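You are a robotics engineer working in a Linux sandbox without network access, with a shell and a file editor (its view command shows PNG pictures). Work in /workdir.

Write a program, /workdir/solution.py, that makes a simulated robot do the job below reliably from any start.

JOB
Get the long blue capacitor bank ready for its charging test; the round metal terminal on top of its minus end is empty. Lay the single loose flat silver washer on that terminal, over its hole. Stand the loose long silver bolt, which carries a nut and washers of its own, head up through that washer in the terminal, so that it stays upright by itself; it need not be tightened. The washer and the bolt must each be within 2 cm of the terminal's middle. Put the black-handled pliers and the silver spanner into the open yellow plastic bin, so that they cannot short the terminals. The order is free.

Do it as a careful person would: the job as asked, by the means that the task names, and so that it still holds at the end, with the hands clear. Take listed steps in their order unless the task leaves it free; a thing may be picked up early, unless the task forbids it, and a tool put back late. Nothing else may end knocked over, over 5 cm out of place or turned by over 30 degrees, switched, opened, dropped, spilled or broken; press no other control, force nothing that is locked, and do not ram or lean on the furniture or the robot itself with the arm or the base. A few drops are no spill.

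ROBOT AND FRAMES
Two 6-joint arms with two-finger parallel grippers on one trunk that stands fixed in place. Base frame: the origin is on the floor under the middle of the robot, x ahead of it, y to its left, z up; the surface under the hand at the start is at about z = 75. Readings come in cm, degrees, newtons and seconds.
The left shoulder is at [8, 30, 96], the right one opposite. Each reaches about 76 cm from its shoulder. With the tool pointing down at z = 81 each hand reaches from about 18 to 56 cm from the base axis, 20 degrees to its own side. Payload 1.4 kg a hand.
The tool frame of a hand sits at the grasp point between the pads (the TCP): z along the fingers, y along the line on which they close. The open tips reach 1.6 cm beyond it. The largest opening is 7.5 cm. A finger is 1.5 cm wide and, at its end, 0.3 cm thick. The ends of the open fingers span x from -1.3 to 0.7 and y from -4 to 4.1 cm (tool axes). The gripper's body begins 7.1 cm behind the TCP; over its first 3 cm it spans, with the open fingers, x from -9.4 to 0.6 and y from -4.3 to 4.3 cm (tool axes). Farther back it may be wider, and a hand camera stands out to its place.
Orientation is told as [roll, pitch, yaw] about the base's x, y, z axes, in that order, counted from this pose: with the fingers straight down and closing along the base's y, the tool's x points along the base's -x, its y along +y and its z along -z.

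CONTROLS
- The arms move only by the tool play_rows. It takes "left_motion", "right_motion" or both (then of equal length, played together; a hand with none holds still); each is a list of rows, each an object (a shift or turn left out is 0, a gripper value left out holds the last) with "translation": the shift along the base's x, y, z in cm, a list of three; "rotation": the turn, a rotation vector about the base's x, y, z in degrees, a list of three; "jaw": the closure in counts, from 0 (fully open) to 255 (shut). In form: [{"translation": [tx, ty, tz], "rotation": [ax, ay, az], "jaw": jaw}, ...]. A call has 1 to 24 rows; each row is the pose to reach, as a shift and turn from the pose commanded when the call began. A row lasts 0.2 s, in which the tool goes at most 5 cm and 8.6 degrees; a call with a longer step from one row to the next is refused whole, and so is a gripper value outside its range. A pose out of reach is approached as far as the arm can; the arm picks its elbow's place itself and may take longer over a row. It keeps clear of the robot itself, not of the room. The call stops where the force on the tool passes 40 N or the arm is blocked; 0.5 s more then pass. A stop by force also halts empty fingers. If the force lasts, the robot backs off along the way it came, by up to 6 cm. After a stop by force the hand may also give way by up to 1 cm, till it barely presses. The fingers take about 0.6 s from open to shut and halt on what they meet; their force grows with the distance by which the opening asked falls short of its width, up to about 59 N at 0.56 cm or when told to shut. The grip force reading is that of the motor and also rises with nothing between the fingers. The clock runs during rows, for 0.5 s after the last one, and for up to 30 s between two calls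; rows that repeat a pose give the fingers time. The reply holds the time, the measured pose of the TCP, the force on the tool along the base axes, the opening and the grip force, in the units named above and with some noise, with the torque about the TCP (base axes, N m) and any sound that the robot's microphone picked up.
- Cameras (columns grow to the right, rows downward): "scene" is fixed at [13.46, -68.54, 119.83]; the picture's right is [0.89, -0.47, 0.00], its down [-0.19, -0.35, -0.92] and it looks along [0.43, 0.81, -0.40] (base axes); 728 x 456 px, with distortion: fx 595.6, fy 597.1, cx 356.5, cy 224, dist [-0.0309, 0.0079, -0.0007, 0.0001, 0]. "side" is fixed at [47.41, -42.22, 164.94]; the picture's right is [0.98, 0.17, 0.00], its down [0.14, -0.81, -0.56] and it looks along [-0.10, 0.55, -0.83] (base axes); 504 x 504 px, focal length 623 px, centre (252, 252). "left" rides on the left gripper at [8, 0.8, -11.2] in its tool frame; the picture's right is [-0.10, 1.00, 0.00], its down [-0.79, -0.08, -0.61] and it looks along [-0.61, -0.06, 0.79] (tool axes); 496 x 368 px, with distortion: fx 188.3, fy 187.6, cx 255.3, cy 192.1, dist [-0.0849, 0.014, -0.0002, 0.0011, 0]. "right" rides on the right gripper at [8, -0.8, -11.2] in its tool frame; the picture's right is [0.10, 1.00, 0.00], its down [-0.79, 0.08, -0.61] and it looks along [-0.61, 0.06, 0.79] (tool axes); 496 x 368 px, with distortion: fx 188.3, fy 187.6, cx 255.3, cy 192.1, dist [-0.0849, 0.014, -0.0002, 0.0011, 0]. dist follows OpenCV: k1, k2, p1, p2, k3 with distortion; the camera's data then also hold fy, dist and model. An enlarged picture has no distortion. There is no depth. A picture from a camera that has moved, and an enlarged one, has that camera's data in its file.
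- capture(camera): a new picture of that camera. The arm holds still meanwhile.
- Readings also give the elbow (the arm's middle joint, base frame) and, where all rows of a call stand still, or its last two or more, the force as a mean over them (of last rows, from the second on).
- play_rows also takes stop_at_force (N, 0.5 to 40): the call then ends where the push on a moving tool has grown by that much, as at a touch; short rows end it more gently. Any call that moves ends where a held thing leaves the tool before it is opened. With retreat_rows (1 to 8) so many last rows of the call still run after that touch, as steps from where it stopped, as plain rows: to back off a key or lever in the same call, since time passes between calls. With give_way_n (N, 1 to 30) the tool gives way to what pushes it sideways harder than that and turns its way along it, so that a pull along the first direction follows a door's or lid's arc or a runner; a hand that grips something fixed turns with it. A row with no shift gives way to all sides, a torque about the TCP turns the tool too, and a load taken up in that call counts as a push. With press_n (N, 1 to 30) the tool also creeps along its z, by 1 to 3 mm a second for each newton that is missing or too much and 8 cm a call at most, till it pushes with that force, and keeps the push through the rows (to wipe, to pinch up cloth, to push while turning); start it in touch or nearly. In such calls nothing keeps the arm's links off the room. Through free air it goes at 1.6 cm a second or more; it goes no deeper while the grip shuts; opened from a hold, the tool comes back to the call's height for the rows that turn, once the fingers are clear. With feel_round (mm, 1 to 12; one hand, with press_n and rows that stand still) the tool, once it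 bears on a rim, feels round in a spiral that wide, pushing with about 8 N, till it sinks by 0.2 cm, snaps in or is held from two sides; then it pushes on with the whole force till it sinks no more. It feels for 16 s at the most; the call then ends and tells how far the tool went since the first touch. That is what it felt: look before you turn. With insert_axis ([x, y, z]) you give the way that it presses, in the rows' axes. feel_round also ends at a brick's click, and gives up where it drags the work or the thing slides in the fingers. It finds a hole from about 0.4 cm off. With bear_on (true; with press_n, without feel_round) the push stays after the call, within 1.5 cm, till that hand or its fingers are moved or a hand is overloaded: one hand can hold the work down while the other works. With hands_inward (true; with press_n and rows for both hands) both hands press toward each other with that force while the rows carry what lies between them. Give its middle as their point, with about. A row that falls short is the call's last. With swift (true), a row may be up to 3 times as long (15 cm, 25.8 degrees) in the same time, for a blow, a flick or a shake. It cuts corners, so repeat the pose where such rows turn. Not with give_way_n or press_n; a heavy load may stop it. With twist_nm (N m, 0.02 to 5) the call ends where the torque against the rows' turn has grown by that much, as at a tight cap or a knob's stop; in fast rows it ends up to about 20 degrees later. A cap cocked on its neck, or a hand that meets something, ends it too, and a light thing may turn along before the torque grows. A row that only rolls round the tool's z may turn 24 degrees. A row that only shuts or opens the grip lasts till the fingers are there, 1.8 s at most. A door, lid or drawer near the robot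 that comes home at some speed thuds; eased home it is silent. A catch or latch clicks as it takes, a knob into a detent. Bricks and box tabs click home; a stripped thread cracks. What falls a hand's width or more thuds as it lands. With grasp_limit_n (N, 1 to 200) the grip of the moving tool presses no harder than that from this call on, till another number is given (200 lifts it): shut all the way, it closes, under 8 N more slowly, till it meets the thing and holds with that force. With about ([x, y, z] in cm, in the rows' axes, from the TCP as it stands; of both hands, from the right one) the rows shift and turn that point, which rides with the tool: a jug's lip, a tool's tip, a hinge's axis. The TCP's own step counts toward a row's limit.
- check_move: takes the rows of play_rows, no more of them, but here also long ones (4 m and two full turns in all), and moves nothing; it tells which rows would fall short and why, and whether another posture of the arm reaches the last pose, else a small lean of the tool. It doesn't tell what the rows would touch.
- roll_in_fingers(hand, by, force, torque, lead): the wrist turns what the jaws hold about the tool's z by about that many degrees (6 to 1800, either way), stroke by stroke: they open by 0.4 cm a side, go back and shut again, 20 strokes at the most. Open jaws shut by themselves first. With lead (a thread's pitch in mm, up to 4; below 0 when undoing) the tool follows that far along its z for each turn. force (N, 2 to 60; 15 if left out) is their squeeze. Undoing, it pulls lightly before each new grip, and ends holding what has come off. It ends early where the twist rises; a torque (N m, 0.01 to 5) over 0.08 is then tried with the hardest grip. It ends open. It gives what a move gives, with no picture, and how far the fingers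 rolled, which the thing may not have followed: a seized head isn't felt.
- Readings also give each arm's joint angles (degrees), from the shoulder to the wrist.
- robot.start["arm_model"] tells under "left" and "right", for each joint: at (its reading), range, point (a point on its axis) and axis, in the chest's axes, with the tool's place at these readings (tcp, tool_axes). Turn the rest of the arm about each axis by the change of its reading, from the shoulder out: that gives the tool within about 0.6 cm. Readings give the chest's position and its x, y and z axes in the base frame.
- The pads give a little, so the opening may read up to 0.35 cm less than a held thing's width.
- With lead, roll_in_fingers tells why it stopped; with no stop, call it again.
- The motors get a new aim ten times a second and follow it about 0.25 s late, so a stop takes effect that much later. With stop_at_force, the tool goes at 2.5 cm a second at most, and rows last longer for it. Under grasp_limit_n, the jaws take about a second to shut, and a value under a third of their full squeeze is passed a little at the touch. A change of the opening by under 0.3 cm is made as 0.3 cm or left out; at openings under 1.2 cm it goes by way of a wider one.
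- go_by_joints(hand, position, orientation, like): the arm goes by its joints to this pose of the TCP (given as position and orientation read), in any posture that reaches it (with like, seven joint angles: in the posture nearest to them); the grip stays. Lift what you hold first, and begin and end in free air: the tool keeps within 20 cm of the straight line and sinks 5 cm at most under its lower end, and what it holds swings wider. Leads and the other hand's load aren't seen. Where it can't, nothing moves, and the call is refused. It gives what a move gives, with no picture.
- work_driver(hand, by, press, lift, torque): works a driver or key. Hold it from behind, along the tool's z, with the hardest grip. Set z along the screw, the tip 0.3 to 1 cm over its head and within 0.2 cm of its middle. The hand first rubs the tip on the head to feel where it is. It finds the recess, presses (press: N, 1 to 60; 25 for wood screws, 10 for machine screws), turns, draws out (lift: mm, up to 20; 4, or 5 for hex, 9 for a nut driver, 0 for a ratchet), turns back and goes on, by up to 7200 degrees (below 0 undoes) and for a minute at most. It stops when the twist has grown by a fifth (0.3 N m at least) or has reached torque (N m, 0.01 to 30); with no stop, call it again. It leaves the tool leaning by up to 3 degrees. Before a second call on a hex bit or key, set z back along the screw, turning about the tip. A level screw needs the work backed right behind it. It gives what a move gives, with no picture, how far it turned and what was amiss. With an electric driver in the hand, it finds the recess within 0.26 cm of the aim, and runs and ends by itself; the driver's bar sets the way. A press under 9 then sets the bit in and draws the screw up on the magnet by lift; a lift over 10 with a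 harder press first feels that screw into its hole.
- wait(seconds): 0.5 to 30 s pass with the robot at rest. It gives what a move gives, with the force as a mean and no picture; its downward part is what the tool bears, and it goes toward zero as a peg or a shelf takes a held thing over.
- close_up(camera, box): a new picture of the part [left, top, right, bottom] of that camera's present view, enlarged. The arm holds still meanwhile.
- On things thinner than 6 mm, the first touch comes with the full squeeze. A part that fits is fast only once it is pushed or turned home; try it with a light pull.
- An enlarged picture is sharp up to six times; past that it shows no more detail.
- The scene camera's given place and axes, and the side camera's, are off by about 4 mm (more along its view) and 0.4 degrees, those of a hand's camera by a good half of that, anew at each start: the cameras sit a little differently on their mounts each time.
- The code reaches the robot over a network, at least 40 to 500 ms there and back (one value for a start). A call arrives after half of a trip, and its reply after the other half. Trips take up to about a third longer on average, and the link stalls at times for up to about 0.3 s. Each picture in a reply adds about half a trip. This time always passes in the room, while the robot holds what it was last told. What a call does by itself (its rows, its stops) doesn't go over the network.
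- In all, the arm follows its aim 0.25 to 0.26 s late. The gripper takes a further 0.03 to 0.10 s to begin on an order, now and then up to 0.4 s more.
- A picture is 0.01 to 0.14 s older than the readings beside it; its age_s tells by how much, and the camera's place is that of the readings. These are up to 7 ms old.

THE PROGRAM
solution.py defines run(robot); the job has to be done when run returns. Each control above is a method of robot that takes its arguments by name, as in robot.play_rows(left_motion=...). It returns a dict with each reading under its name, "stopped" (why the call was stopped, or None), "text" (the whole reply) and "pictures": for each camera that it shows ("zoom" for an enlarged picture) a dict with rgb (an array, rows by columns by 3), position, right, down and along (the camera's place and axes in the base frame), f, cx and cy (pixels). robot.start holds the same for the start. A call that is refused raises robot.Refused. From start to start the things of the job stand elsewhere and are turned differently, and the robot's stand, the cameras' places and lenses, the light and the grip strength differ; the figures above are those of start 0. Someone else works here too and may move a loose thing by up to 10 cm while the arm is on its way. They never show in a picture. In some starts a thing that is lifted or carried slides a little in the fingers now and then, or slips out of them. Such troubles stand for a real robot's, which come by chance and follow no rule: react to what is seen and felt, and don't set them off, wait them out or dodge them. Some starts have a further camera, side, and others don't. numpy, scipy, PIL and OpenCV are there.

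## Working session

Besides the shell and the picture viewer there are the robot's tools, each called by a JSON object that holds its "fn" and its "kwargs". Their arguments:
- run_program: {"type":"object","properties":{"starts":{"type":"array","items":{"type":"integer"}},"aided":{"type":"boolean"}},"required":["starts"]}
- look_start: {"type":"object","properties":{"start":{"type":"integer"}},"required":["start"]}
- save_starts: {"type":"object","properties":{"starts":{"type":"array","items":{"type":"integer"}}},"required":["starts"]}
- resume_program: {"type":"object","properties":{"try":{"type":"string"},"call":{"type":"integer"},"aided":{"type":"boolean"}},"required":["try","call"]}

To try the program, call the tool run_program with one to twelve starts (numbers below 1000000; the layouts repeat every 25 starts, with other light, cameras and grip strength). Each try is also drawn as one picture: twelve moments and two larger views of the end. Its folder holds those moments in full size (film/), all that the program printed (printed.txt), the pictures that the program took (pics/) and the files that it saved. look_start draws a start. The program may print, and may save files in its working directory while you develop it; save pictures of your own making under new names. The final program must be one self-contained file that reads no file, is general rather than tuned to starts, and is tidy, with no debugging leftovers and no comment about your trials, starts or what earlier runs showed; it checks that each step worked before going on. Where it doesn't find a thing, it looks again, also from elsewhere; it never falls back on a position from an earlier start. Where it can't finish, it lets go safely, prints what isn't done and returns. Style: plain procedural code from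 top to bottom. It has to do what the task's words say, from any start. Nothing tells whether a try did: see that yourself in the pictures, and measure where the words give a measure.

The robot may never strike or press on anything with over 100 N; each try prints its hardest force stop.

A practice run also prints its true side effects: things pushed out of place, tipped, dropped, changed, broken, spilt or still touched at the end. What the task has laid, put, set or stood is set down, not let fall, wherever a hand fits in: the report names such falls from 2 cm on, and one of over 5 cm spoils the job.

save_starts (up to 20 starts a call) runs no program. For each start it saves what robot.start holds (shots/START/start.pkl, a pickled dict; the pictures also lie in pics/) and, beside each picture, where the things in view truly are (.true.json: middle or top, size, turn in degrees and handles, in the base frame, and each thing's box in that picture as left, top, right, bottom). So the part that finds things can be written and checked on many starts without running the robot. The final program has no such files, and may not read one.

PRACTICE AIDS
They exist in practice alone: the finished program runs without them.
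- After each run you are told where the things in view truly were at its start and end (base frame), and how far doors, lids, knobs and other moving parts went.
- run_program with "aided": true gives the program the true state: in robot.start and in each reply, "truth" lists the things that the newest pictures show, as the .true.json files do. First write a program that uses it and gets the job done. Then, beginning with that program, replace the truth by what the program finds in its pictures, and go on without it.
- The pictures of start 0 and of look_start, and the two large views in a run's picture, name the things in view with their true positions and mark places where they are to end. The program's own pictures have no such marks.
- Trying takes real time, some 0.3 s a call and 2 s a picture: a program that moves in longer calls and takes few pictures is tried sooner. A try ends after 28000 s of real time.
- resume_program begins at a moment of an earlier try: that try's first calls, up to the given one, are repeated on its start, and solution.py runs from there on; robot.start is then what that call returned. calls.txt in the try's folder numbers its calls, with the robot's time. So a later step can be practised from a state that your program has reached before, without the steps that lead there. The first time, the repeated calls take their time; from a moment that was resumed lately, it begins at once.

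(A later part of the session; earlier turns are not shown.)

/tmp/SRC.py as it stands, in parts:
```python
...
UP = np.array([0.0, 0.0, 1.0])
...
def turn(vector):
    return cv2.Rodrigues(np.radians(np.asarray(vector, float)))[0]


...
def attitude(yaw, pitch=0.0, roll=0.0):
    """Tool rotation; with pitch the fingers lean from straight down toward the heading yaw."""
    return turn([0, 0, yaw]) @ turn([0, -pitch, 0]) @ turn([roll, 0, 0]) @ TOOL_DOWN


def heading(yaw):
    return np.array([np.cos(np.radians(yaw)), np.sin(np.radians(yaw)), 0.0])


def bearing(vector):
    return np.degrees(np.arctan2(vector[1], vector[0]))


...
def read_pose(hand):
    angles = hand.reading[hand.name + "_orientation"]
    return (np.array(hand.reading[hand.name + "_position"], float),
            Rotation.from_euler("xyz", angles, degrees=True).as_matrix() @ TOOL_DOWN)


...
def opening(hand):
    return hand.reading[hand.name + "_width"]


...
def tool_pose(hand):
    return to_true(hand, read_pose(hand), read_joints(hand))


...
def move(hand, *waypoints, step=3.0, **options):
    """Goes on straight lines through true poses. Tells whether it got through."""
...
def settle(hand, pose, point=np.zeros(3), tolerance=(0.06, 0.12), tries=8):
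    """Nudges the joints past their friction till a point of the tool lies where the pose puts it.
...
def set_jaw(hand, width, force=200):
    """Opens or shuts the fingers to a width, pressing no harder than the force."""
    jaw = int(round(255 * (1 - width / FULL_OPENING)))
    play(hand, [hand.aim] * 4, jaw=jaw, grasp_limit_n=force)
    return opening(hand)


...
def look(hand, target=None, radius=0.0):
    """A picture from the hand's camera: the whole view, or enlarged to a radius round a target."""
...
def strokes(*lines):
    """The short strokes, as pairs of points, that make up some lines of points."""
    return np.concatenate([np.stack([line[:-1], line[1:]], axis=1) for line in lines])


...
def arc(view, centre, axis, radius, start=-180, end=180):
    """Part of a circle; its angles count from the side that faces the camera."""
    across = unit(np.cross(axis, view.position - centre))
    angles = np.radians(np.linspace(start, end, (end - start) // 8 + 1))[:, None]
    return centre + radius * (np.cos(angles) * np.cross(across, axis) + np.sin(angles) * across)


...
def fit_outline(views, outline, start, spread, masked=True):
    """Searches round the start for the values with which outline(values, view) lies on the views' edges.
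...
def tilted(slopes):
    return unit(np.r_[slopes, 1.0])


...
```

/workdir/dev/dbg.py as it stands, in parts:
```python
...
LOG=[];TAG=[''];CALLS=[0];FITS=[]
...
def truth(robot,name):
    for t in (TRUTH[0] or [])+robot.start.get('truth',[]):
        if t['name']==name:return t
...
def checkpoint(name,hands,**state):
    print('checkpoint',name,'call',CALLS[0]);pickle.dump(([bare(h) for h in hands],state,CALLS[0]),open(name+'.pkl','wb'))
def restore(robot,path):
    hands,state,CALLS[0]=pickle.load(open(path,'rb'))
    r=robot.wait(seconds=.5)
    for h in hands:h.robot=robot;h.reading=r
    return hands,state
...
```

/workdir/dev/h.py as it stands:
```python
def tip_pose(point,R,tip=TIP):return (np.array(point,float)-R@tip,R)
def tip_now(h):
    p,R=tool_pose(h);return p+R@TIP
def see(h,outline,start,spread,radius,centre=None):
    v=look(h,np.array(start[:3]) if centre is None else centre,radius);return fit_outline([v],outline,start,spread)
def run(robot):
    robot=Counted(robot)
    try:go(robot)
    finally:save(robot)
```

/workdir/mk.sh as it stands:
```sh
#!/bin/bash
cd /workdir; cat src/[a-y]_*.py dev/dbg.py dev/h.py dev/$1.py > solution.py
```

View /workdir/pics/m.png

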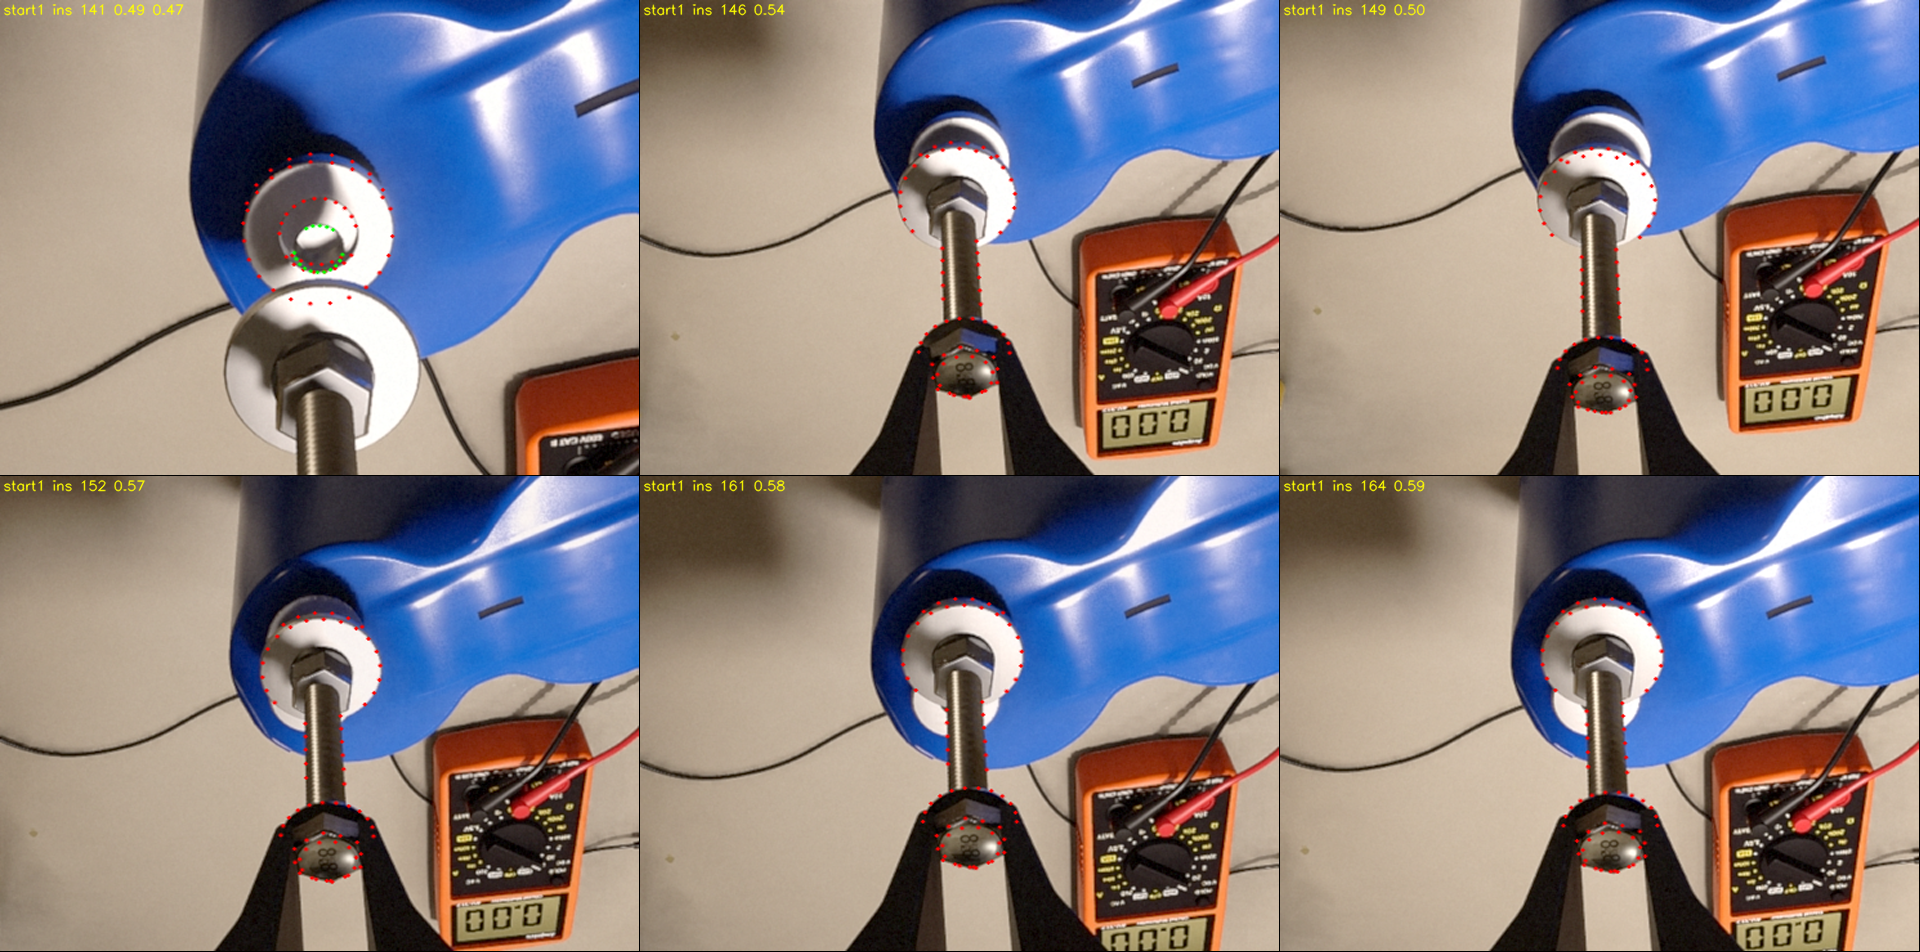

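```bash
cd /workdir && cat > dev/e9.py <<'E'
def go(robot):
    (L,),S=restore(robot,'/workdir/runs/014_start1/hover.pkl');T,w,held,pitch=S['T'],S['w'],S['held'],S['pitch'];TAG[0]='ins'
    def in_hand(held):
        v=look(L,tool_pose(L)[0]-5*UP,5);p,Q=v.tool;a=Q@held[1]
        b,q=fit_outline([v],bolt_outline,np.r_[p+Q@held[0],a[:2]/a[2],bearing(-Q[:,0])+30],[.1,.1,.1,.02,.02,4])
        held=(Q.T@(b[:3]-p),Q.T@tilted(b[3:5]));print('   held',*held,b[3:5],round(q,2),opening(L),'tip-T',b[:3]-T,truth(robot,'minus terminal bolt')['centre'],truth(robot,'minus terminal bolt')['tilt'],truth(robot,'washer')['centre'],truth(robot,'supercapacitor bank')['centre']);return held
    def hole_outline(values,view):
        top=np.r_[values[:2],T[2]]
        return strokes(arc(view,top,UP,.41,-80,80))
    set_jaw(L,0,200)
    w,q=see(L,washer_outline,w,[.1,.1,.1,.01,.01],1.5);print('w',w[:3]-T,q)
    T=T.copy();T[2]=w[2]-.25
    h,q=fit_outline([LOG[-1]],hole_outline,w[:2],[.15,.15]);print('hole-w',h-w[:2],q);T[:2]=h
    R=attitude(-10,pitch)
    for X in(w[:3]+.3*UP,w[:3]-.15*UP,T+.1*UP):
        goal=tip_pose(X,R,held[0]);move(L,goal,step=1);print('left',settle(L,goal,held[0],tries=6));held=in_hand(held)
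    checkpoint('in_bore',[L],T=T,w=w,held=held,pitch=pitch)
    p0=read_pose(L)[0]
    L.reading=robot.play_rows(left_motion=[{}]*4,press_n=3,feel_round=3,insert_axis=[0,0,-1]);print(L.reading['text'],read_pose(L)[0]-p0)
    held=in_hand(held)
    for k in range(6):
        L.reading=robot.play_rows(left_motion=[{'translation':[0,0,.5]}]*3);print(read_pose(L)[0]-p0,L.reading['left_ft_force'])
    held=in_hand(held)
E
./mk.sh e9
```

```text
(no output)
```

{"fn": "resume_program", "kwargs": {"try": "014_start1", "call": 138, "aided": true}}

```text
start 1: the program ran to its end; ended at 227 s after 42 calls; force stops 0; side effects: minus bolt is still touched; picture: runs/016_start1/film.png
truly, at the start (base frame, cm): washer middle [48.0, 5.0, 75.1], turned -90.0 degrees; supercapacitor bank middle [38.5, 29.9, 82.1], turned -82.0 degrees; minus terminal bolt middle [29.0, 20.0, 78.4], turned -90.0 degrees; pliers middle [33.8, 5.1, 75.6], turned 81.0 degrees; parts bin middle [48.0, -17.0, 81.2], turned -90.0 degrees; spanner middle [28.6, -18.1, 75.4], turned 84.0 degrees; marker pen middle [42.0, -39.0, 75.9], turned 7.0 degrees; minus terminal nut middle [29.0, 20.0, 76.5], turned to 90.0 degrees (shut 0.0, open 12470.0); minus terminal washer middle [29.0, 20.0, 75.8], slid to -0.02 (shut 0.0, open 4.3); plus terminal washer middle [36.3, 45.6, 89.4], slid to -0.0 (shut 0.0, open 2.7); plus spring washer middle [36.3, 45.6, 89.6], slid to 0.03 (shut 0.0, open 2.8); plus terminal nut middle [36.3, 45.6, 90.0], turned to 90.0 degrees (shut 0.0, open 7862.0); plus terminal bolt middle [36.3, 45.6, 91.1], turned -82.0 degrees; glass fuse middle [52.0, -28.5, 75.3], turned -65.0 degrees; pen middle [40.0, -46.0, 75.5], turned -6.0 degrees; ceramic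 fuse middle [56.0, -29.7, 75.3], turned -105.0 degrees
truly, at the end (base frame, cm): washer middle [40.6, 13.4, 89.4], turned -90.0 degrees; supercapacitor bank middle [38.4, 29.9, 82.1], turned -82.0 degrees; minus terminal bolt middle [40.5, 13.4, 93.9], turned -35.0 degrees; pliers middle [33.8, 5.1, 75.6], turned 81.0 degrees; parts bin middle [48.0, -17.0, 81.2], turned -90.0 degrees; spanner middle [28.6, -18.1, 75.4], turned 84.0 degrees; minus terminal nut middle [40.5, 13.4, 92.0], turned to 90.0 degrees (shut 0.0, open 12470.0); minus spring washer middle [40.5, 13.4, 91.6], slid to 0.03 (shut 0.0, open 4.4); minus terminal washer middle [40.5, 13.4, 91.4], slid to -0.02 (shut 0.0, open 4.3); marker pen middle [42.0, -39.0, 75.9], turned 7.0 degrees; glass fuse middle [52.0, -28.5, 75.3], turned -65.0 degrees; pen middle [40.0, -46.0, 75.5], turned -6.0 degrees; ceramic fuse middle [56.0, -29.7, 75.3], turned -105.0 degrees; black banana plug middle [55.1, 18.2, 78.3], turned -97.0 degrees; pliers handle middle [31.7, 5.3, 75.6], turned to 5.0 degrees (shut 0.0, open 34.0); red banana plug middle [55.4, 20.1, 78.3], turned -97.0 degrees
truly, parts that move: minus terminal nut turns from 0 (shut) to 12470 (open) degrees: 90 at the start, 90 to 90 on the way, 90 at the end; minus terminal washer slides from 0 (shut) to 43 (open) mm: -0.2 at the start, -0.2 to -0.2 on the way, -0.2 at the end; plus terminal washer slides from 0 (shut) to 27 (open) mm: -0 at the start, -0 to -0 on the way, -0 at the end; plus spring washer slides from 0 (shut) to 28 (open) mm: 0.3 at the start, 0.3 to 0.3 on the way, 0.3 at the end; plus terminal nut turns from 0 (shut) to 7862 (open) degrees: 90 at the start, 90 to 90 on the way, 90 at the end; minus spring washer slides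 from 0 (shut) to 44 (open) mm: 0.3 at the start, 0.3 to 0.3 on the way, 0.3 at the end; pliers handle turns from 0 (shut) to 34 (open) degrees: 5 at the start, 5 to 5 on the way, 5 at the end
w [-0.12 -0.07 -0.14] 0.45741704399308547
hole-w [-0.67  0.04] 0.41381277990461934
left [ 0.15 -0.14  0.09]
   held [ 1.24 -0.05  7.9 ] [-0.19  0.01 -0.98] [0.   0.01] 0.58 1.16 tip-T [0.5  0.08 0.58] [40.4, 13.5, 93.0] 1 [40.5, 13.4, 89.4] [38.5, 29.9, 82.1]
left [-0.28  0.03 -0.1 ]
   held [ 1.42 -0.03  7.84] [-0.21  0.   -0.98] [0.01 0.  ] 0.58 1.16 tip-T [ 0.76 -0.05  0.22] [40.8, 13.3, 92.7] 0 [40.6, 13.4, 89.4] [38.4, 29.9, 82.1]
left [-0.78  0.16 -0.15]
   held [ 1.52 -0.01  7.82] [-0.23  0.   -0.97] [0.01 0.  ] 0.59 1.16 tip-T [ 0.71 -0.17  0.22] [40.8, 13.3, 92.7] 0 [40.6, 13.4, 89.4] [38.4, 29.9, 82.1]
checkpoint in_bore call 169
t: 215.9
left_position: [40.53, 12.73, 97.56]
left_orientation: [0.2, -16.8, -7.6]
left_ft_force: [-0.9, 0.8, 7.4]
left_mean force: [-0.23, 0.51, 6.29]
left_wrist_torque: [0.09, 0.11, -0.04]
left_width: 1.16
left_gripper_force: 59.2
left_joint angles: [26.9, 19.5, 0.0, 82.0, 62.6, 95.7, 18.6]
left_elbow: [15.61, 25.1, 120.9]
right_position: [39.77, -30.19, 88.49]
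right_orientation: [-0.2, -0.2, 0.1]
right_ft_force: [-1.4, 0.5, 0.0]
right_mean force: [0.03, -0.06, -0.07]
right_wrist_torque: [-0.02, 0.01, -0.01]
right_width: 7.51
right_gripper_force: 0.0
right_joint angles: [-0.2, 26.7, 0.0, 93.2, 59.8, 90.2, -0.3]
right_elbow: [19.89, -30.01, 119.61]
left joints allow a turn about the tool's z of: [140.0, -100.0]
the left tool went since the first touch: [-0.01, 0.01, -0.02]
chest position: [0.01, -0.01, 96.01]
chest axes: [[1.0, 0.0, 0.0001], [0.0, 1.0, 0.0], [-0.0001, 0.0, 1.0]] [ 0.05  0.01 -0.11]
   held [ 1.63 -0.05  7.78] [-0.24  0.01 -0.97] [0.02 0.01] 0.58 1.16 tip-T [ 0.72 -0.19  0.1 ] [40.8, 13.3, 92.7] 0 [40.6, 13.4, 89.4] [38.4, 29.9, 82.1]
[ 0.05  0.03 -0.08] [-4.7, 2.8, 2.5]
[ 0.05  0.02 -0.06] [-6.1, 3.7, -0.8]
[ 0.05  0.02 -0.06] [-4.0, 3.8, -1.9]
[ 0.04  0.04 -0.03] [-4.9, 3.2, -4.2]
[-0.12  0.05  0.64] [-4.0, 1.9, -3.0]
[-0.16  0.06  1.19] [-4.4, 2.6, -1.9]
   held [ 1.46 -0.07  7.87] [-0.22  0.01 -0.97] [0.03 0.  ] 0.56 1.16 tip-T [ 0.49 -0.12  1.4 ] [40.5, 13.4, 93.9] 1 [40.6, 13.4, 89.4] [38.4, 29.9, 82.1]
```

```bash
cd /workdir && cat > dev/e10.py <<'E'
def go(robot):
    (L,),S=restore(robot,'/workdir/runs/016_start1/in_bore.pkl');T,w,held,pitch=S['T'],S['w'],S['held'],S['pitch'];TAG[0]='ins'
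    def in_hand(held):
        v=look(L,tool_pose(L)[0]-5*UP,5);p,Q=v.tool;a=Q@held[1]
        b,q=fit_outline([v],bolt_outline,np.r_[p+Q@held[0],a[:2]/a[2],bearing(-Q[:,0])+30],[.1,.1,.1,.02,.02,4])
        held=(Q.T@(b[:3]-p),Q.T@tilted(b[3:5]));print('   held',*held,b[3:5],round(q,2),opening(L),'tip-T',b[:3]-T,truth(robot,'minus terminal bolt')['centre'],truth(robot,'minus terminal bolt')['tilt'],truth(robot,'washer')['centre'],truth(robot,'supercapacitor bank')['centre']);return held
    p0=read_pose(L)[0]
    L.reading=robot.play_rows(left_motion=[{'translation':[.7,-.15,0]}]*3)
    for r in(6,12):
        L.reading=robot.play_rows(left_motion=[{}]*4,press_n=3,feel_round=r,insert_axis=[0,0,-1]);print([l for l in L.reading['text'].split('\n') if l[:5] not in('left_','right','chest')],read_pose(L)[0]-p0,L.reading['left_ft_force'])
        held=in_hand(held)
E
./mk.sh e10
```

```text
(no output)
```

{"fn": "resume_program", "kwargs": {"try": "016_start1", "call": 169, "aided": true}}

```text
start 1: the program ran to its end; ended at 238 s after 8 calls; force stops 0; side effects: minus bolt is still touched; picture: runs/017_start1/film.png
truly, at the start (base frame, cm): washer middle [48.0, 5.0, 75.1], turned -90.0 degrees; supercapacitor bank middle [38.5, 29.9, 82.1], turned -82.0 degrees; minus terminal bolt middle [29.0, 20.0, 78.4], turned -90.0 degrees; pliers middle [33.8, 5.1, 75.6], turned 81.0 degrees; parts bin middle [48.0, -17.0, 81.2], turned -90.0 degrees; spanner middle [28.6, -18.1, 75.4], turned 84.0 degrees; marker pen middle [42.0, -39.0, 75.9], turned 7.0 degrees; minus terminal nut middle [29.0, 20.0, 76.5], turned to 90.0 degrees (shut 0.0, open 12470.0); minus terminal washer middle [29.0, 20.0, 75.8], slid to -0.02 (shut 0.0,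 open 4.3); plus terminal washer middle [36.3, 45.6, 89.4], slid to -0.0 (shut 0.0, open 2.7); plus spring washer middle [36.3, 45.6, 89.6], slid to 0.03 (shut 0.0, open 2.8); plus terminal nut middle [36.3, 45.6, 90.0], turned to 90.0 degrees (shut 0.0, open 7862.0); plus terminal bolt middle [36.3, 45.6, 91.1], turned -82.0 degrees; glass fuse middle [52.0, -28.5, 75.3], turned -65.0 degrees; pen middle [40.0, -46.0, 75.5], turned -6.0 degrees; ceramic fuse middle [56.0, -29.7, 75.3], turned -105.0 degrees
truly, at the end (base frame, cm): washer middle [40.6, 13.4, 89.4], turned -90.0 degrees; supercapacitor bank middle [38.4, 29.9, 82.1], turned -82.0 degrees; minus terminal bolt middle [40.8, 13.3, 92.7], turned -35.0 degrees; pliers middle [33.8, 5.1, 75.6], turned 81.0 degrees; parts bin middle [48.0, -17.0, 81.2], turned -90.0 degrees; spanner middle [28.6, -18.1, 75.4], turned 84.0 degrees; minus terminal nut middle [40.8, 13.3, 90.8], turned to 90.0 degrees (shut 0.0, open 12470.0); minus spring washer middle [40.8, 13.3, 90.4], slid to 0.03 (shut 0.0, open 4.4); minus terminal washer middle [40.8, 13.3, 90.1], slid to -0.02 (shut 0.0, open 4.3); marker pen middle [42.0, -39.0, 75.9], turned 7.0 degrees; glass fuse middle [52.0, -28.5, 75.3], turned -65.0 degrees; pen middle [40.0, -46.0, 75.5], turned -6.0 degrees; ceramic fuse middle [56.0, -29.7, 75.3], turned -105.0 degrees; black banana plug middle [55.1, 18.2, 78.3], turned -97.0 degrees; pliers handle middle [31.7, 5.3, 75.6], turned to 5.0 degrees (shut 0.0, open 34.0); red banana plug middle [55.4, 20.1, 78.3], turned -97.0 degrees
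truly, parts that move: minus terminal nut turns from 0 (shut) to 12470 (open) degrees: 90 at the start, 90 to 90 on the way, 90 at the end; minus terminal washer slides from 0 (shut) to 43 (open) mm: -0.2 at the start, -0.2 to -0.2 on the way, -0.2 at the end; plus terminal washer slides from 0 (shut) to 27 (open) mm: -0 at the start, -0 to -0 on the way, -0 at the end; plus spring washer slides from 0 (shut) to 28 (open) mm: 0.3 at the start, 0.3 to 0.3 on the way, 0.3 at the end; plus terminal nut turns from 0 (shut) to 7862 (open) degrees: 90 at the start, 90 to 90 on the way, 90 at the end; pliers handle turns from 0 (shut) to 34 (open) degrees: 5 at the start, 5 to 5 on the way, 5 at the end; minus spring washer slides from 0 (shut) to 44 (open) mm: 0.3 at the start, 0.3 to 0.3 on the way, 0.3 at the end
['t: 218.2', "left joints allow a turn about the tool's z of: [140.0, -100.0]", 'the left tool went since the first touch: [0.0, -0.05, -0.06]'] [ 0.03 -0.23 -0.15] [4.7, 1.0, 8.8]
   held [ 1.37 -0.25  7.82] [-0.21  0.04 -0.98] [0.02 0.01] 0.6 1.16 tip-T [ 0.74 -0.35  0.11] [40.8, 13.3, 92.7] 0 [40.6, 13.4, 89.4] [38.4, 29.9, 82.1]
['t: 236.7', "left joints allow a turn about the tool's z of: [140.0, -100.0]", 'the left tool went since the first touch: [0.02, 0.01, -0.04]'] [ 0.07 -0.23 -0.21] [3.4, 1.2, 9.0]
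   held [ 1.33 -0.23  7.75] [-0.2   0.04 -0.98] [0.01 0.01] 0.59 1.16 tip-T [ 0.75 -0.33  0.13] [40.8, 13.3, 92.7] 0 [40.6, 13.4, 89.4] [38.4, 29.9, 82.1]
```

```bash
cd /workdir && cat >> dev/h.py <<'E'
def state(robot):
    return ' '.join(str(x) for x in(truth(robot,'minus terminal bolt')['centre'],truth(robot,'minus terminal bolt')['tilt'],truth(robot,'washer')['centre'],truth(robot,'supercapacitor bank')['centre']))
def in_hand(L,held,T):
    v=look(L,tool_pose(L)[0]-5*UP,5);p,Q=v.tool;a=Q@held[1]
    b,q=fit_outline([v],bolt_outline,np.r_[p+Q@held[0],a[:2]/a[2],bearing(-Q[:,0])+30],[.15,.15,.1,.03,.03,4])
    held=(Q.T@(b[:3]-p),Q.T@tilted(b[3:5]));print('   held',*held,b[3:5],round(q,2),opening(L),'tip-T',b[:3]-T,state(L.robot));return held
E
cat > dev/e10.py <<'E'
def go(robot):
    (L,),S=restore(robot,'/workdir/runs/016_start1/in_bore.pkl');T,w,held,pitch=S['T'],S['w'],S['held'],S['pitch'];TAG[0]='ins'
    p,Q=tool_pose(L);X=p+Q@held[0];T=X
    move(L,tip_pose(X-1.2*UP,Q,held[0]),step=.3);held=in_hand(L,held,T)
    for ang in(10,-10,20,-20,0):
        move(L,tip_pose(X-1.2*UP,turn([0,0,ang])@Q,held[0]),step=.7);p,q=tool_pose(L);print('twist',ang,p+q@held[0]-X,L.reading['left_ft_force'],state(robot))
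    held=in_hand(L,held,T)
    for tilt in(4,8):
        for az in range(0,360,45):
            move(L,tip_pose(X-1.2*UP,turn(tilt*heading(az))@Q,held[0]),step=.7);p,q=tool_pose(L);print('cone',tilt,az,p+q@held[0]-X,L.reading['left_ft_force'],state(robot))
        move(L,tip_pose(X-1.2*UP,Q,held[0]),step=.7);held=in_hand(L,held,T)
E
./mk.sh e10
```

```text
(no output)
```

{"fn": "resume_program", "kwargs": {"try": "016_start1", "call": 169, "aided": true}}

```text
start 1: the program ran to its end; ended at 249 s after 33 calls; force stops 0; side effects: minus bolt is still touched; picture: runs/018_start1/film.png
truly, at the start (base frame, cm): washer middle [48.0, 5.0, 75.1], turned -90.0 degrees; supercapacitor bank middle [38.5, 29.9, 82.1], turned -82.0 degrees; minus terminal bolt middle [29.0, 20.0, 78.4], turned -90.0 degrees; pliers middle [33.8, 5.1, 75.6], turned 81.0 degrees; parts bin middle [48.0, -17.0, 81.2], turned -90.0 degrees; spanner middle [28.6, -18.1, 75.4], turned 84.0 degrees; marker pen middle [42.0, -39.0, 75.9], turned 7.0 degrees; minus terminal nut middle [29.0, 20.0, 76.5], turned to 90.0 degrees (shut 0.0, open 12470.0); minus terminal washer middle [29.0, 20.0, 75.8], slid to -0.02 (shut 0.0, open 4.3); plus terminal washer middle [36.3, 45.6, 89.4], slid to -0.0 (shut 0.0, open 2.7); plus spring washer middle [36.3, 45.6, 89.6], slid to 0.03 (shut 0.0, open 2.8); plus terminal nut middle [36.3, 45.6, 90.0], turned to 90.0 degrees (shut 0.0, open 7862.0); plus terminal bolt middle [36.3, 45.6, 91.1], turned -82.0 degrees; glass fuse middle [52.0, -28.5, 75.3], turned -65.0 degrees; pen middle [40.0, -46.0, 75.5], turned -6.0 degrees; ceramic fuse middle [56.0, -29.7, 75.3], turned -105.0 degrees
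truly, at the end (base frame, cm): washer middle [40.6, 13.4, 89.4], turned -90.0 degrees; supercapacitor bank middle [38.4, 29.9, 82.1], turned -82.0 degrees; minus terminal bolt middle [40.8, 13.3, 92.7], turned -35.0 degrees; pliers middle [33.8, 5.1, 75.6], turned 81.0 degrees; parts bin middle [48.0, -17.0, 81.2], turned -90.0 degrees; spanner middle [28.6, -18.1, 75.4], turned 84.0 degrees; minus terminal nut middle [40.8, 13.3, 90.8], turned to 90.0 degrees (shut 0.0, open 12470.0); minus spring washer middle [40.8, 13.3, 90.3], slid to 0.03 (shut 0.0, open 4.4); minus terminal washer middle [40.8, 13.3, 90.1], slid to -0.02 (shut 0.0, open 4.3); marker pen middle [42.0, -39.0, 75.9], turned 7.0 degrees; glass fuse middle [52.0, -28.5, 75.3], turned -65.0 degrees; pen middle [40.0, -46.0, 75.5], turned -6.0 degrees; ceramic fuse middle [56.0, -29.7, 75.3], turned -105.0 degrees; black banana plug middle [55.1, 18.2, 78.3], turned -97.0 degrees; pliers handle middle [31.7, 5.3, 75.6], turned to 5.0 degrees (shut 0.0, open 34.0); red banana plug middle [55.4, 20.1, 78.3], turned -97.0 degrees
truly, parts that move: minus terminal nut turns from 0 (shut) to 12470 (open) degrees: 90 at the start, 90 to 90 on the way, 90 at the end; minus terminal washer slides from 0 (shut) to 43 (open) mm: -0.2 at the start, -0.2 to -0.2 on the way, -0.2 at the end; plus terminal washer slides from 0 (shut) to 27 (open) mm: -0 at the start, -0 to -0 on the way, -0 at the end; plus spring washer slides from 0 (shut) to 28 (open) mm: 0.3 at the start, 0.3 to 0.3 on the way, 0.3 at the end; plus terminal nut turns from 0 (shut) to 7862 (open) degrees: 90 at the start, 90 to 90 on the way, 90 at the end; minus spring washer slides from 0 (shut) to 44 (open) mm: 0.3 at the start, 0.3 to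 0.3 on the way, 0.3 at the end; pliers handle turns from 0 (shut) to 34 (open) degrees: 5 at the start, 5 to 5 on the way, 5 at the end
, 29.9, 82.1]
twist 20 [ 0.21  0.13 -0.1 ] [-2.0, 1.3, 4.2] [40.8, 13.4, 92.7] 1 [40.6, 13.4, 89.4] [38.4, 29.9, 82.1]
twist -20 [ 0.11 -0.   -0.1 ] [3.1, -1.6, 7.3] [40.8, 13.3, 92.7] 0 [40.6, 13.4, 89.4] [38.4, 29.9, 82.1]
twist 0 [ 0.13  0.06 -0.12] [-2.3, 1.2, 3.7] [40.8, 13.3, 92.7] 0 [40.6, 13.4, 89.4] [38.4, 29.9, 82.1]
   held [ 1.68 -0.03  7.77] [-0.25  0.01 -0.97] [0.01 0.01] 0.59 1.16 tip-T [ 0.06  0.02 -0.08] [40.8, 13.3, 92.7] 0 [40.6, 13.4, 89.4] [38.4, 29.9, 82.1]
cone 4 0 [ 0.    0.39 -0.11] [-6.0, 4.5, 1.1] [40.8, 13.3, 92.7] 0 [40.6, 13.4, 89.4] [38.4, 29.9, 82.1]
cone 4 45 [-0.17  0.52 -0.1 ] [-4.5, 2.1, 1.7] [40.8, 13.3, 92.7] 0 [40.6, 13.4, 89.4] [38.4, 29.9, 82.1]
cone 4 90 [-0.36  0.26 -0.11] [-0.9, -2.2, 5.7] [40.8, 13.3, 92.7] 0 [40.6, 13.4, 89.4] [38.4, 29.9, 82.1]
cone 4 135 [-0.27 -0.07 -0.11] [2.1, -3.0, 6.8] [40.8, 13.3, 92.7] 0 [40.6, 13.4, 89.4] [38.4, 29.9, 82.1]
cone 4 180 [ 0.08 -0.28 -0.17] [-1.2, -0.1, 5.4] [40.8, 13.3, 92.7] 0 [40.6, 13.4, 89.4] [38.4, 29.9, 82.1]
cone 4 225 [ 0.32 -0.4  -0.17] [3.8, -1.8, 6.8] [40.8, 13.3, 92.7] 0 [40.6, 13.4, 89.4] [38.4, 29.9, 82.1]
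cone 4 270 [ 0.5  -0.12 -0.22] [0.1, 2.8, 3.7] [40.8, 13.3, 92.7] 0 [40.6, 13.4, 89.4] [38.4, 29.9, 82.1]
cone 4 315 [ 0.38  0.2  -0.21] [-4.2, 5.0, 0.9] [40.8, 13.3, 92.7] 0 [40.6, 13.4, 89.4] [38.4, 29.9, 82.1]
   held [ 1.74 -0.11  7.65] [-0.26  0.02 -0.97] [0.02 0.01] 0.58 1.16 tip-T [ 0.12  0.11 -0.11] [40.8, 13.3, 92.7] 0 [40.6, 13.4, 89.4] [38.4, 29.9, 82.1]
cone 8 0 [-0.14  0.76 -0.05] [-3.7, 5.8, 2.7] [40.8, 13.3, 92.7] 0 [40.6, 13.4, 89.4] [38.4, 29.9, 82.1]
cone 8 45 [-0.64  0.81  0.02] [-7.6, 4.1, 0.9] [40.8, 13.3, 92.7] 0 [40.6, 13.4, 89.4] [38.4, 29.9, 82.1]
cone 8 90 [-0.93  0.2   0.04] [-0.8, -1.0, 7.0] [40.8, 13.3, 92.7] 0 [40.6, 13.4, 89.4] [38.4, 29.9, 82.1]
cone 8 135 [-0.69 -0.49 -0.01] [4.3, -4.3, 8.2] [40.8, 13.3, 92.7] 0 [40.6, 13.4, 89.4] [38.4, 29.9, 82.1]
cone 8 180 [-0.02 -0.79 -0.02] [1.7, -3.4, 6.9] [40.8, 13.3, 92.7] 0 [40.6, 13.4, 89.4] [38.4, 29.9, 82.1]
cone 8 225 [ 0.56 -0.76 -0.02] [2.8, -1.1, 6.5] [40.8, 13.3, 92.7] 0 [40.6, 13.4, 89.4] [38.4, 29.9, 82.1]
cone 8 270 [ 0.87 -0.18 -0.06] [-0.9, 3.7, 3.1] [40.8, 13.3, 92.7] 0 [40.6, 13.4, 89.4] [38.4, 29.9, 82.1]
cone 8 315 [ 0.59  0.49 -0.03] [-3.4, 5.9, 1.7] [40.8, 13.3, 92.7] 0 [40.6, 13.4, 89.4] [38.4, 29.9, 82.1]
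   held [ 1.73 -0.1   7.68] [-0.26  0.02 -0.97] [0.02 0.01] 0.57 1.16 tip-T [ 0.1   0.09 -0.11] [40.8, 13.3, 92.7] 0 [40.6, 13.4, 89.4] [38.4, 29.9, 82.1]
```

```bash
cd /workdir && cat > dev/e10.py <<'E'
def go(robot):
    (L,),S=restore(robot,'/workdir/runs/016_start1/in_bore.pkl');T,w,held,pitch=S['T'],S['w'],S['held'],S['pitch'];TAG[0]='ins'
    p,Q=tool_pose(L);X=p+Q@held[0];T=X
    move(L,tip_pose(X,Q,held[0]),step=.3);held=in_hand(L,held,T);print(truth(robot,'minus terminal bolt'))
    head=Q.T@(X+6.4*UP-p)
    for k in range(6):
        p,Q=tool_pose(L)
        move(L,tip_pose(X+(6.4-.5)*UP,turn([0,0,-60])@Q,head),step=2);print(k,L.reading['left_wrist_torque'],L.reading['left_ft_force'])
        move(L,tip_pose(X+6.4*UP,turn([0,0,-60])@Q,head),step=2)
        set_jaw(L,2.6);look(L,X+3*UP,4.5);print('open',state(robot),truth(robot,'minus terminal bolt')['yaw'])
        goal=tip_pose(X+6.4*UP,Q,head);move(L,goal,step=2);settle(L,goal,head,tries=3);print(set_jaw(L,0,25))
    set_jaw(L,3.3);p,Q=tool_pose(L);move(L,(p+3*UP,Q));look(L,X+3*UP,4.5);print(truth(robot,'minus terminal bolt'))
E
./mk.sh e10
```

```text
(no output)
```

{"fn": "resume_program", "kwargs": {"try": "016_start1", "call": 169, "aided": true}}

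```text
start 1: the program ran to its end; ended at 299 s after 63 calls; force stops 0; side effects: none; picture: runs/019_start1/film.png
truly, at the start (base frame, cm): washer middle [48.0, 5.0, 75.1], turned -90.0 degrees; supercapacitor bank middle [38.5, 29.9, 82.1], turned -82.0 degrees; minus terminal bolt middle [29.0, 20.0, 78.4], turned -90.0 degrees; pliers middle [33.8, 5.1, 75.6], turned 81.0 degrees; parts bin middle [48.0, -17.0, 81.2], turned -90.0 degrees; spanner middle [28.6, -18.1, 75.4], turned 84.0 degrees; marker pen middle [42.0, -39.0, 75.9], turned 7.0 degrees; minus terminal nut middle [29.0, 20.0, 76.5], turned to 90.0 degrees (shut 0.0, open 12470.0); minus terminal washer middle [29.0, 20.0, 75.8], slid to -0.02 (shut 0.0, open 4.3); plus terminal washer middle [36.3, 45.6, 89.4], slid to -0.0 (shut 0.0, open 2.7); plus spring washer middle [36.3, 45.6, 89.6], slid to 0.03 (shut 0.0, open 2.8); plus terminal nut middle [36.3, 45.6, 90.0], turned to 90.0 degrees (shut 0.0, open 7862.0); plus terminal bolt middle [36.3, 45.6, 91.1], turned -82.0 degrees; glass fuse middle [52.0, -28.5, 75.3], turned -65.0 degrees; pen middle [40.0, -46.0, 75.5], turned -6.0 degrees; ceramic fuse middle [56.0, -29.7, 75.3], turned -105.0 degrees
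truly, at the end (base frame, cm): washer middle [40.6, 13.4, 89.4], turned -90.0 degrees; supercapacitor bank middle [38.4, 29.9, 82.1], turned -82.0 degrees; minus terminal bolt middle [40.8, 13.3, 92.5], turned -33.0 degrees; pliers middle [33.8, 5.1, 75.6], turned 81.0 degrees; parts bin middle [48.0, -17.0, 81.2], turned -90.0 degrees; spanner middle [28.6, -18.1, 75.4], turned 84.0 degrees; minus terminal nut middle [40.8, 13.3, 90.7], turned to 90.0 degrees (shut 0.0, open 12470.0); minus spring washer middle [40.8, 13.3, 90.2], slid to 0.03 (shut 0.0, open 4.4); minus terminal washer middle [40.8, 13.3, 90.0], slid to -0.02 (shut 0.0, open 4.3); marker pen middle [42.0, -39.0, 75.9], turned 7.0 degrees; glass fuse middle [52.0, -28.5, 75.3], turned -65.0 degrees; pen middle [40.0, -46.0, 75.5], turned -6.0 degrees; ceramic fuse middle [56.0, -29.7, 75.3], turned -105.0 degrees; black banana plug middle [55.1, 18.2, 78.3], turned -97.0 degrees; red banana plug middle [55.4, 20.1, 78.3], turned -97.0 degrees; pliers handle middle [31.7, 5.3, 75.6], turned to 5.0 degrees (shut 0.0, open 34.0)
truly, parts that move: minus terminal nut turns from 0 (shut) to 12470 (open) degrees: 90 at the start, 90 to 90 on the way, 90 at the end; minus terminal washer slides from 0 (shut) to 43 (open) mm: -0.2 at the start, -0.2 to -0.2 on the way, -0.2 at the end; plus terminal washer slides from 0 (shut) to 27 (open) mm: -0 at the start, -0 to -0 on the way, -0 at the end; plus spring washer slides from 0 (shut) to 28 (open) mm: 0.3 at the start, 0.3 to 0.3 on the way, 0.3 at the end; plus terminal nut turns from 0 (shut) to 7862 (open) degrees: 90 at the start, 90 to 90 on the way, 90 at the end; minus spring washer slides from 0 (shut) to 44 (open) mm: 0.3 at the start, 0.3 to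 0.3 on the way, 0.3 at the end; pliers handle turns from 0 (shut) to 34 (open) degrees: 5 at the start, 5 to 5 on the way, 5 at the end
   held [ 1.52 -0.02  7.81] [-0.23  0.   -0.97] [0.01 0.  ] 0.58 1.16 tip-T [0.07 0.01 0.02] [40.8, 13.3, 92.7] 0 [40.6, 13.4, 89.4] [38.4, 29.9, 82.1]
{'name': 'minus terminal bolt', 'centre': [40.8, 13.3, 92.7], 'size': [1.8, 1.8, 6.8], 'yaw': -34.0, 'tilt': 0, 'foot_top_z': [89.3, 96.1]}
0 [-0.13, 0.09, 0.06] [-2.1, 2.5, 0.0]
open [40.8, 13.3, 92.6] 0 [40.6, 13.4, 89.4] [38.4, 29.9, 82.1] -93.0
1.22
1 [-0.02, -0.02, 0.08] [1.7, -0.3, 4.1]
open [40.8, 13.3, 92.6] 0 [40.6, 13.4, 89.4] [38.4, 29.9, 82.1] -153.0
1.22
2 [-0.04, 0.15, 0.04] [3.6, -0.7, 4.6]
open [40.8, 13.3, 92.6] 0 [40.6, 13.4, 89.4] [38.4, 29.9, 82.1] 148.0
1.22
3 [-0.04, 0.08, 0.08] [2.9, -1.3, 3.4]
open [40.8, 13.3, 92.6] 0 [40.6, 13.4, 89.4] [38.4, 29.9, 82.1] 87.0
1.22
4 [-0.1, 0.12, 0.07] [3.3, -1.2, 4.2]
open [40.8, 13.3, 92.6] 0 [40.6, 13.4, 89.4] [38.4, 29.9, 82.1] 28.0
1.19
5 [-0.01, 0.0, 0.05] [2.7, -1.3, 4.7]
open [40.8, 13.3, 92.5] 0 [40.6, 13.4, 89.4] [38.4, 29.9, 82.1] -31.0
1.19
{'name': 'minus terminal bolt', 'centre': [40.8, 13.3, 92.5], 'size': [1.8, 1.8, 6.8], 'yaw': -33.0, 'tilt': 0, 'foot_top_z': [89.2, 95.9]}
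```

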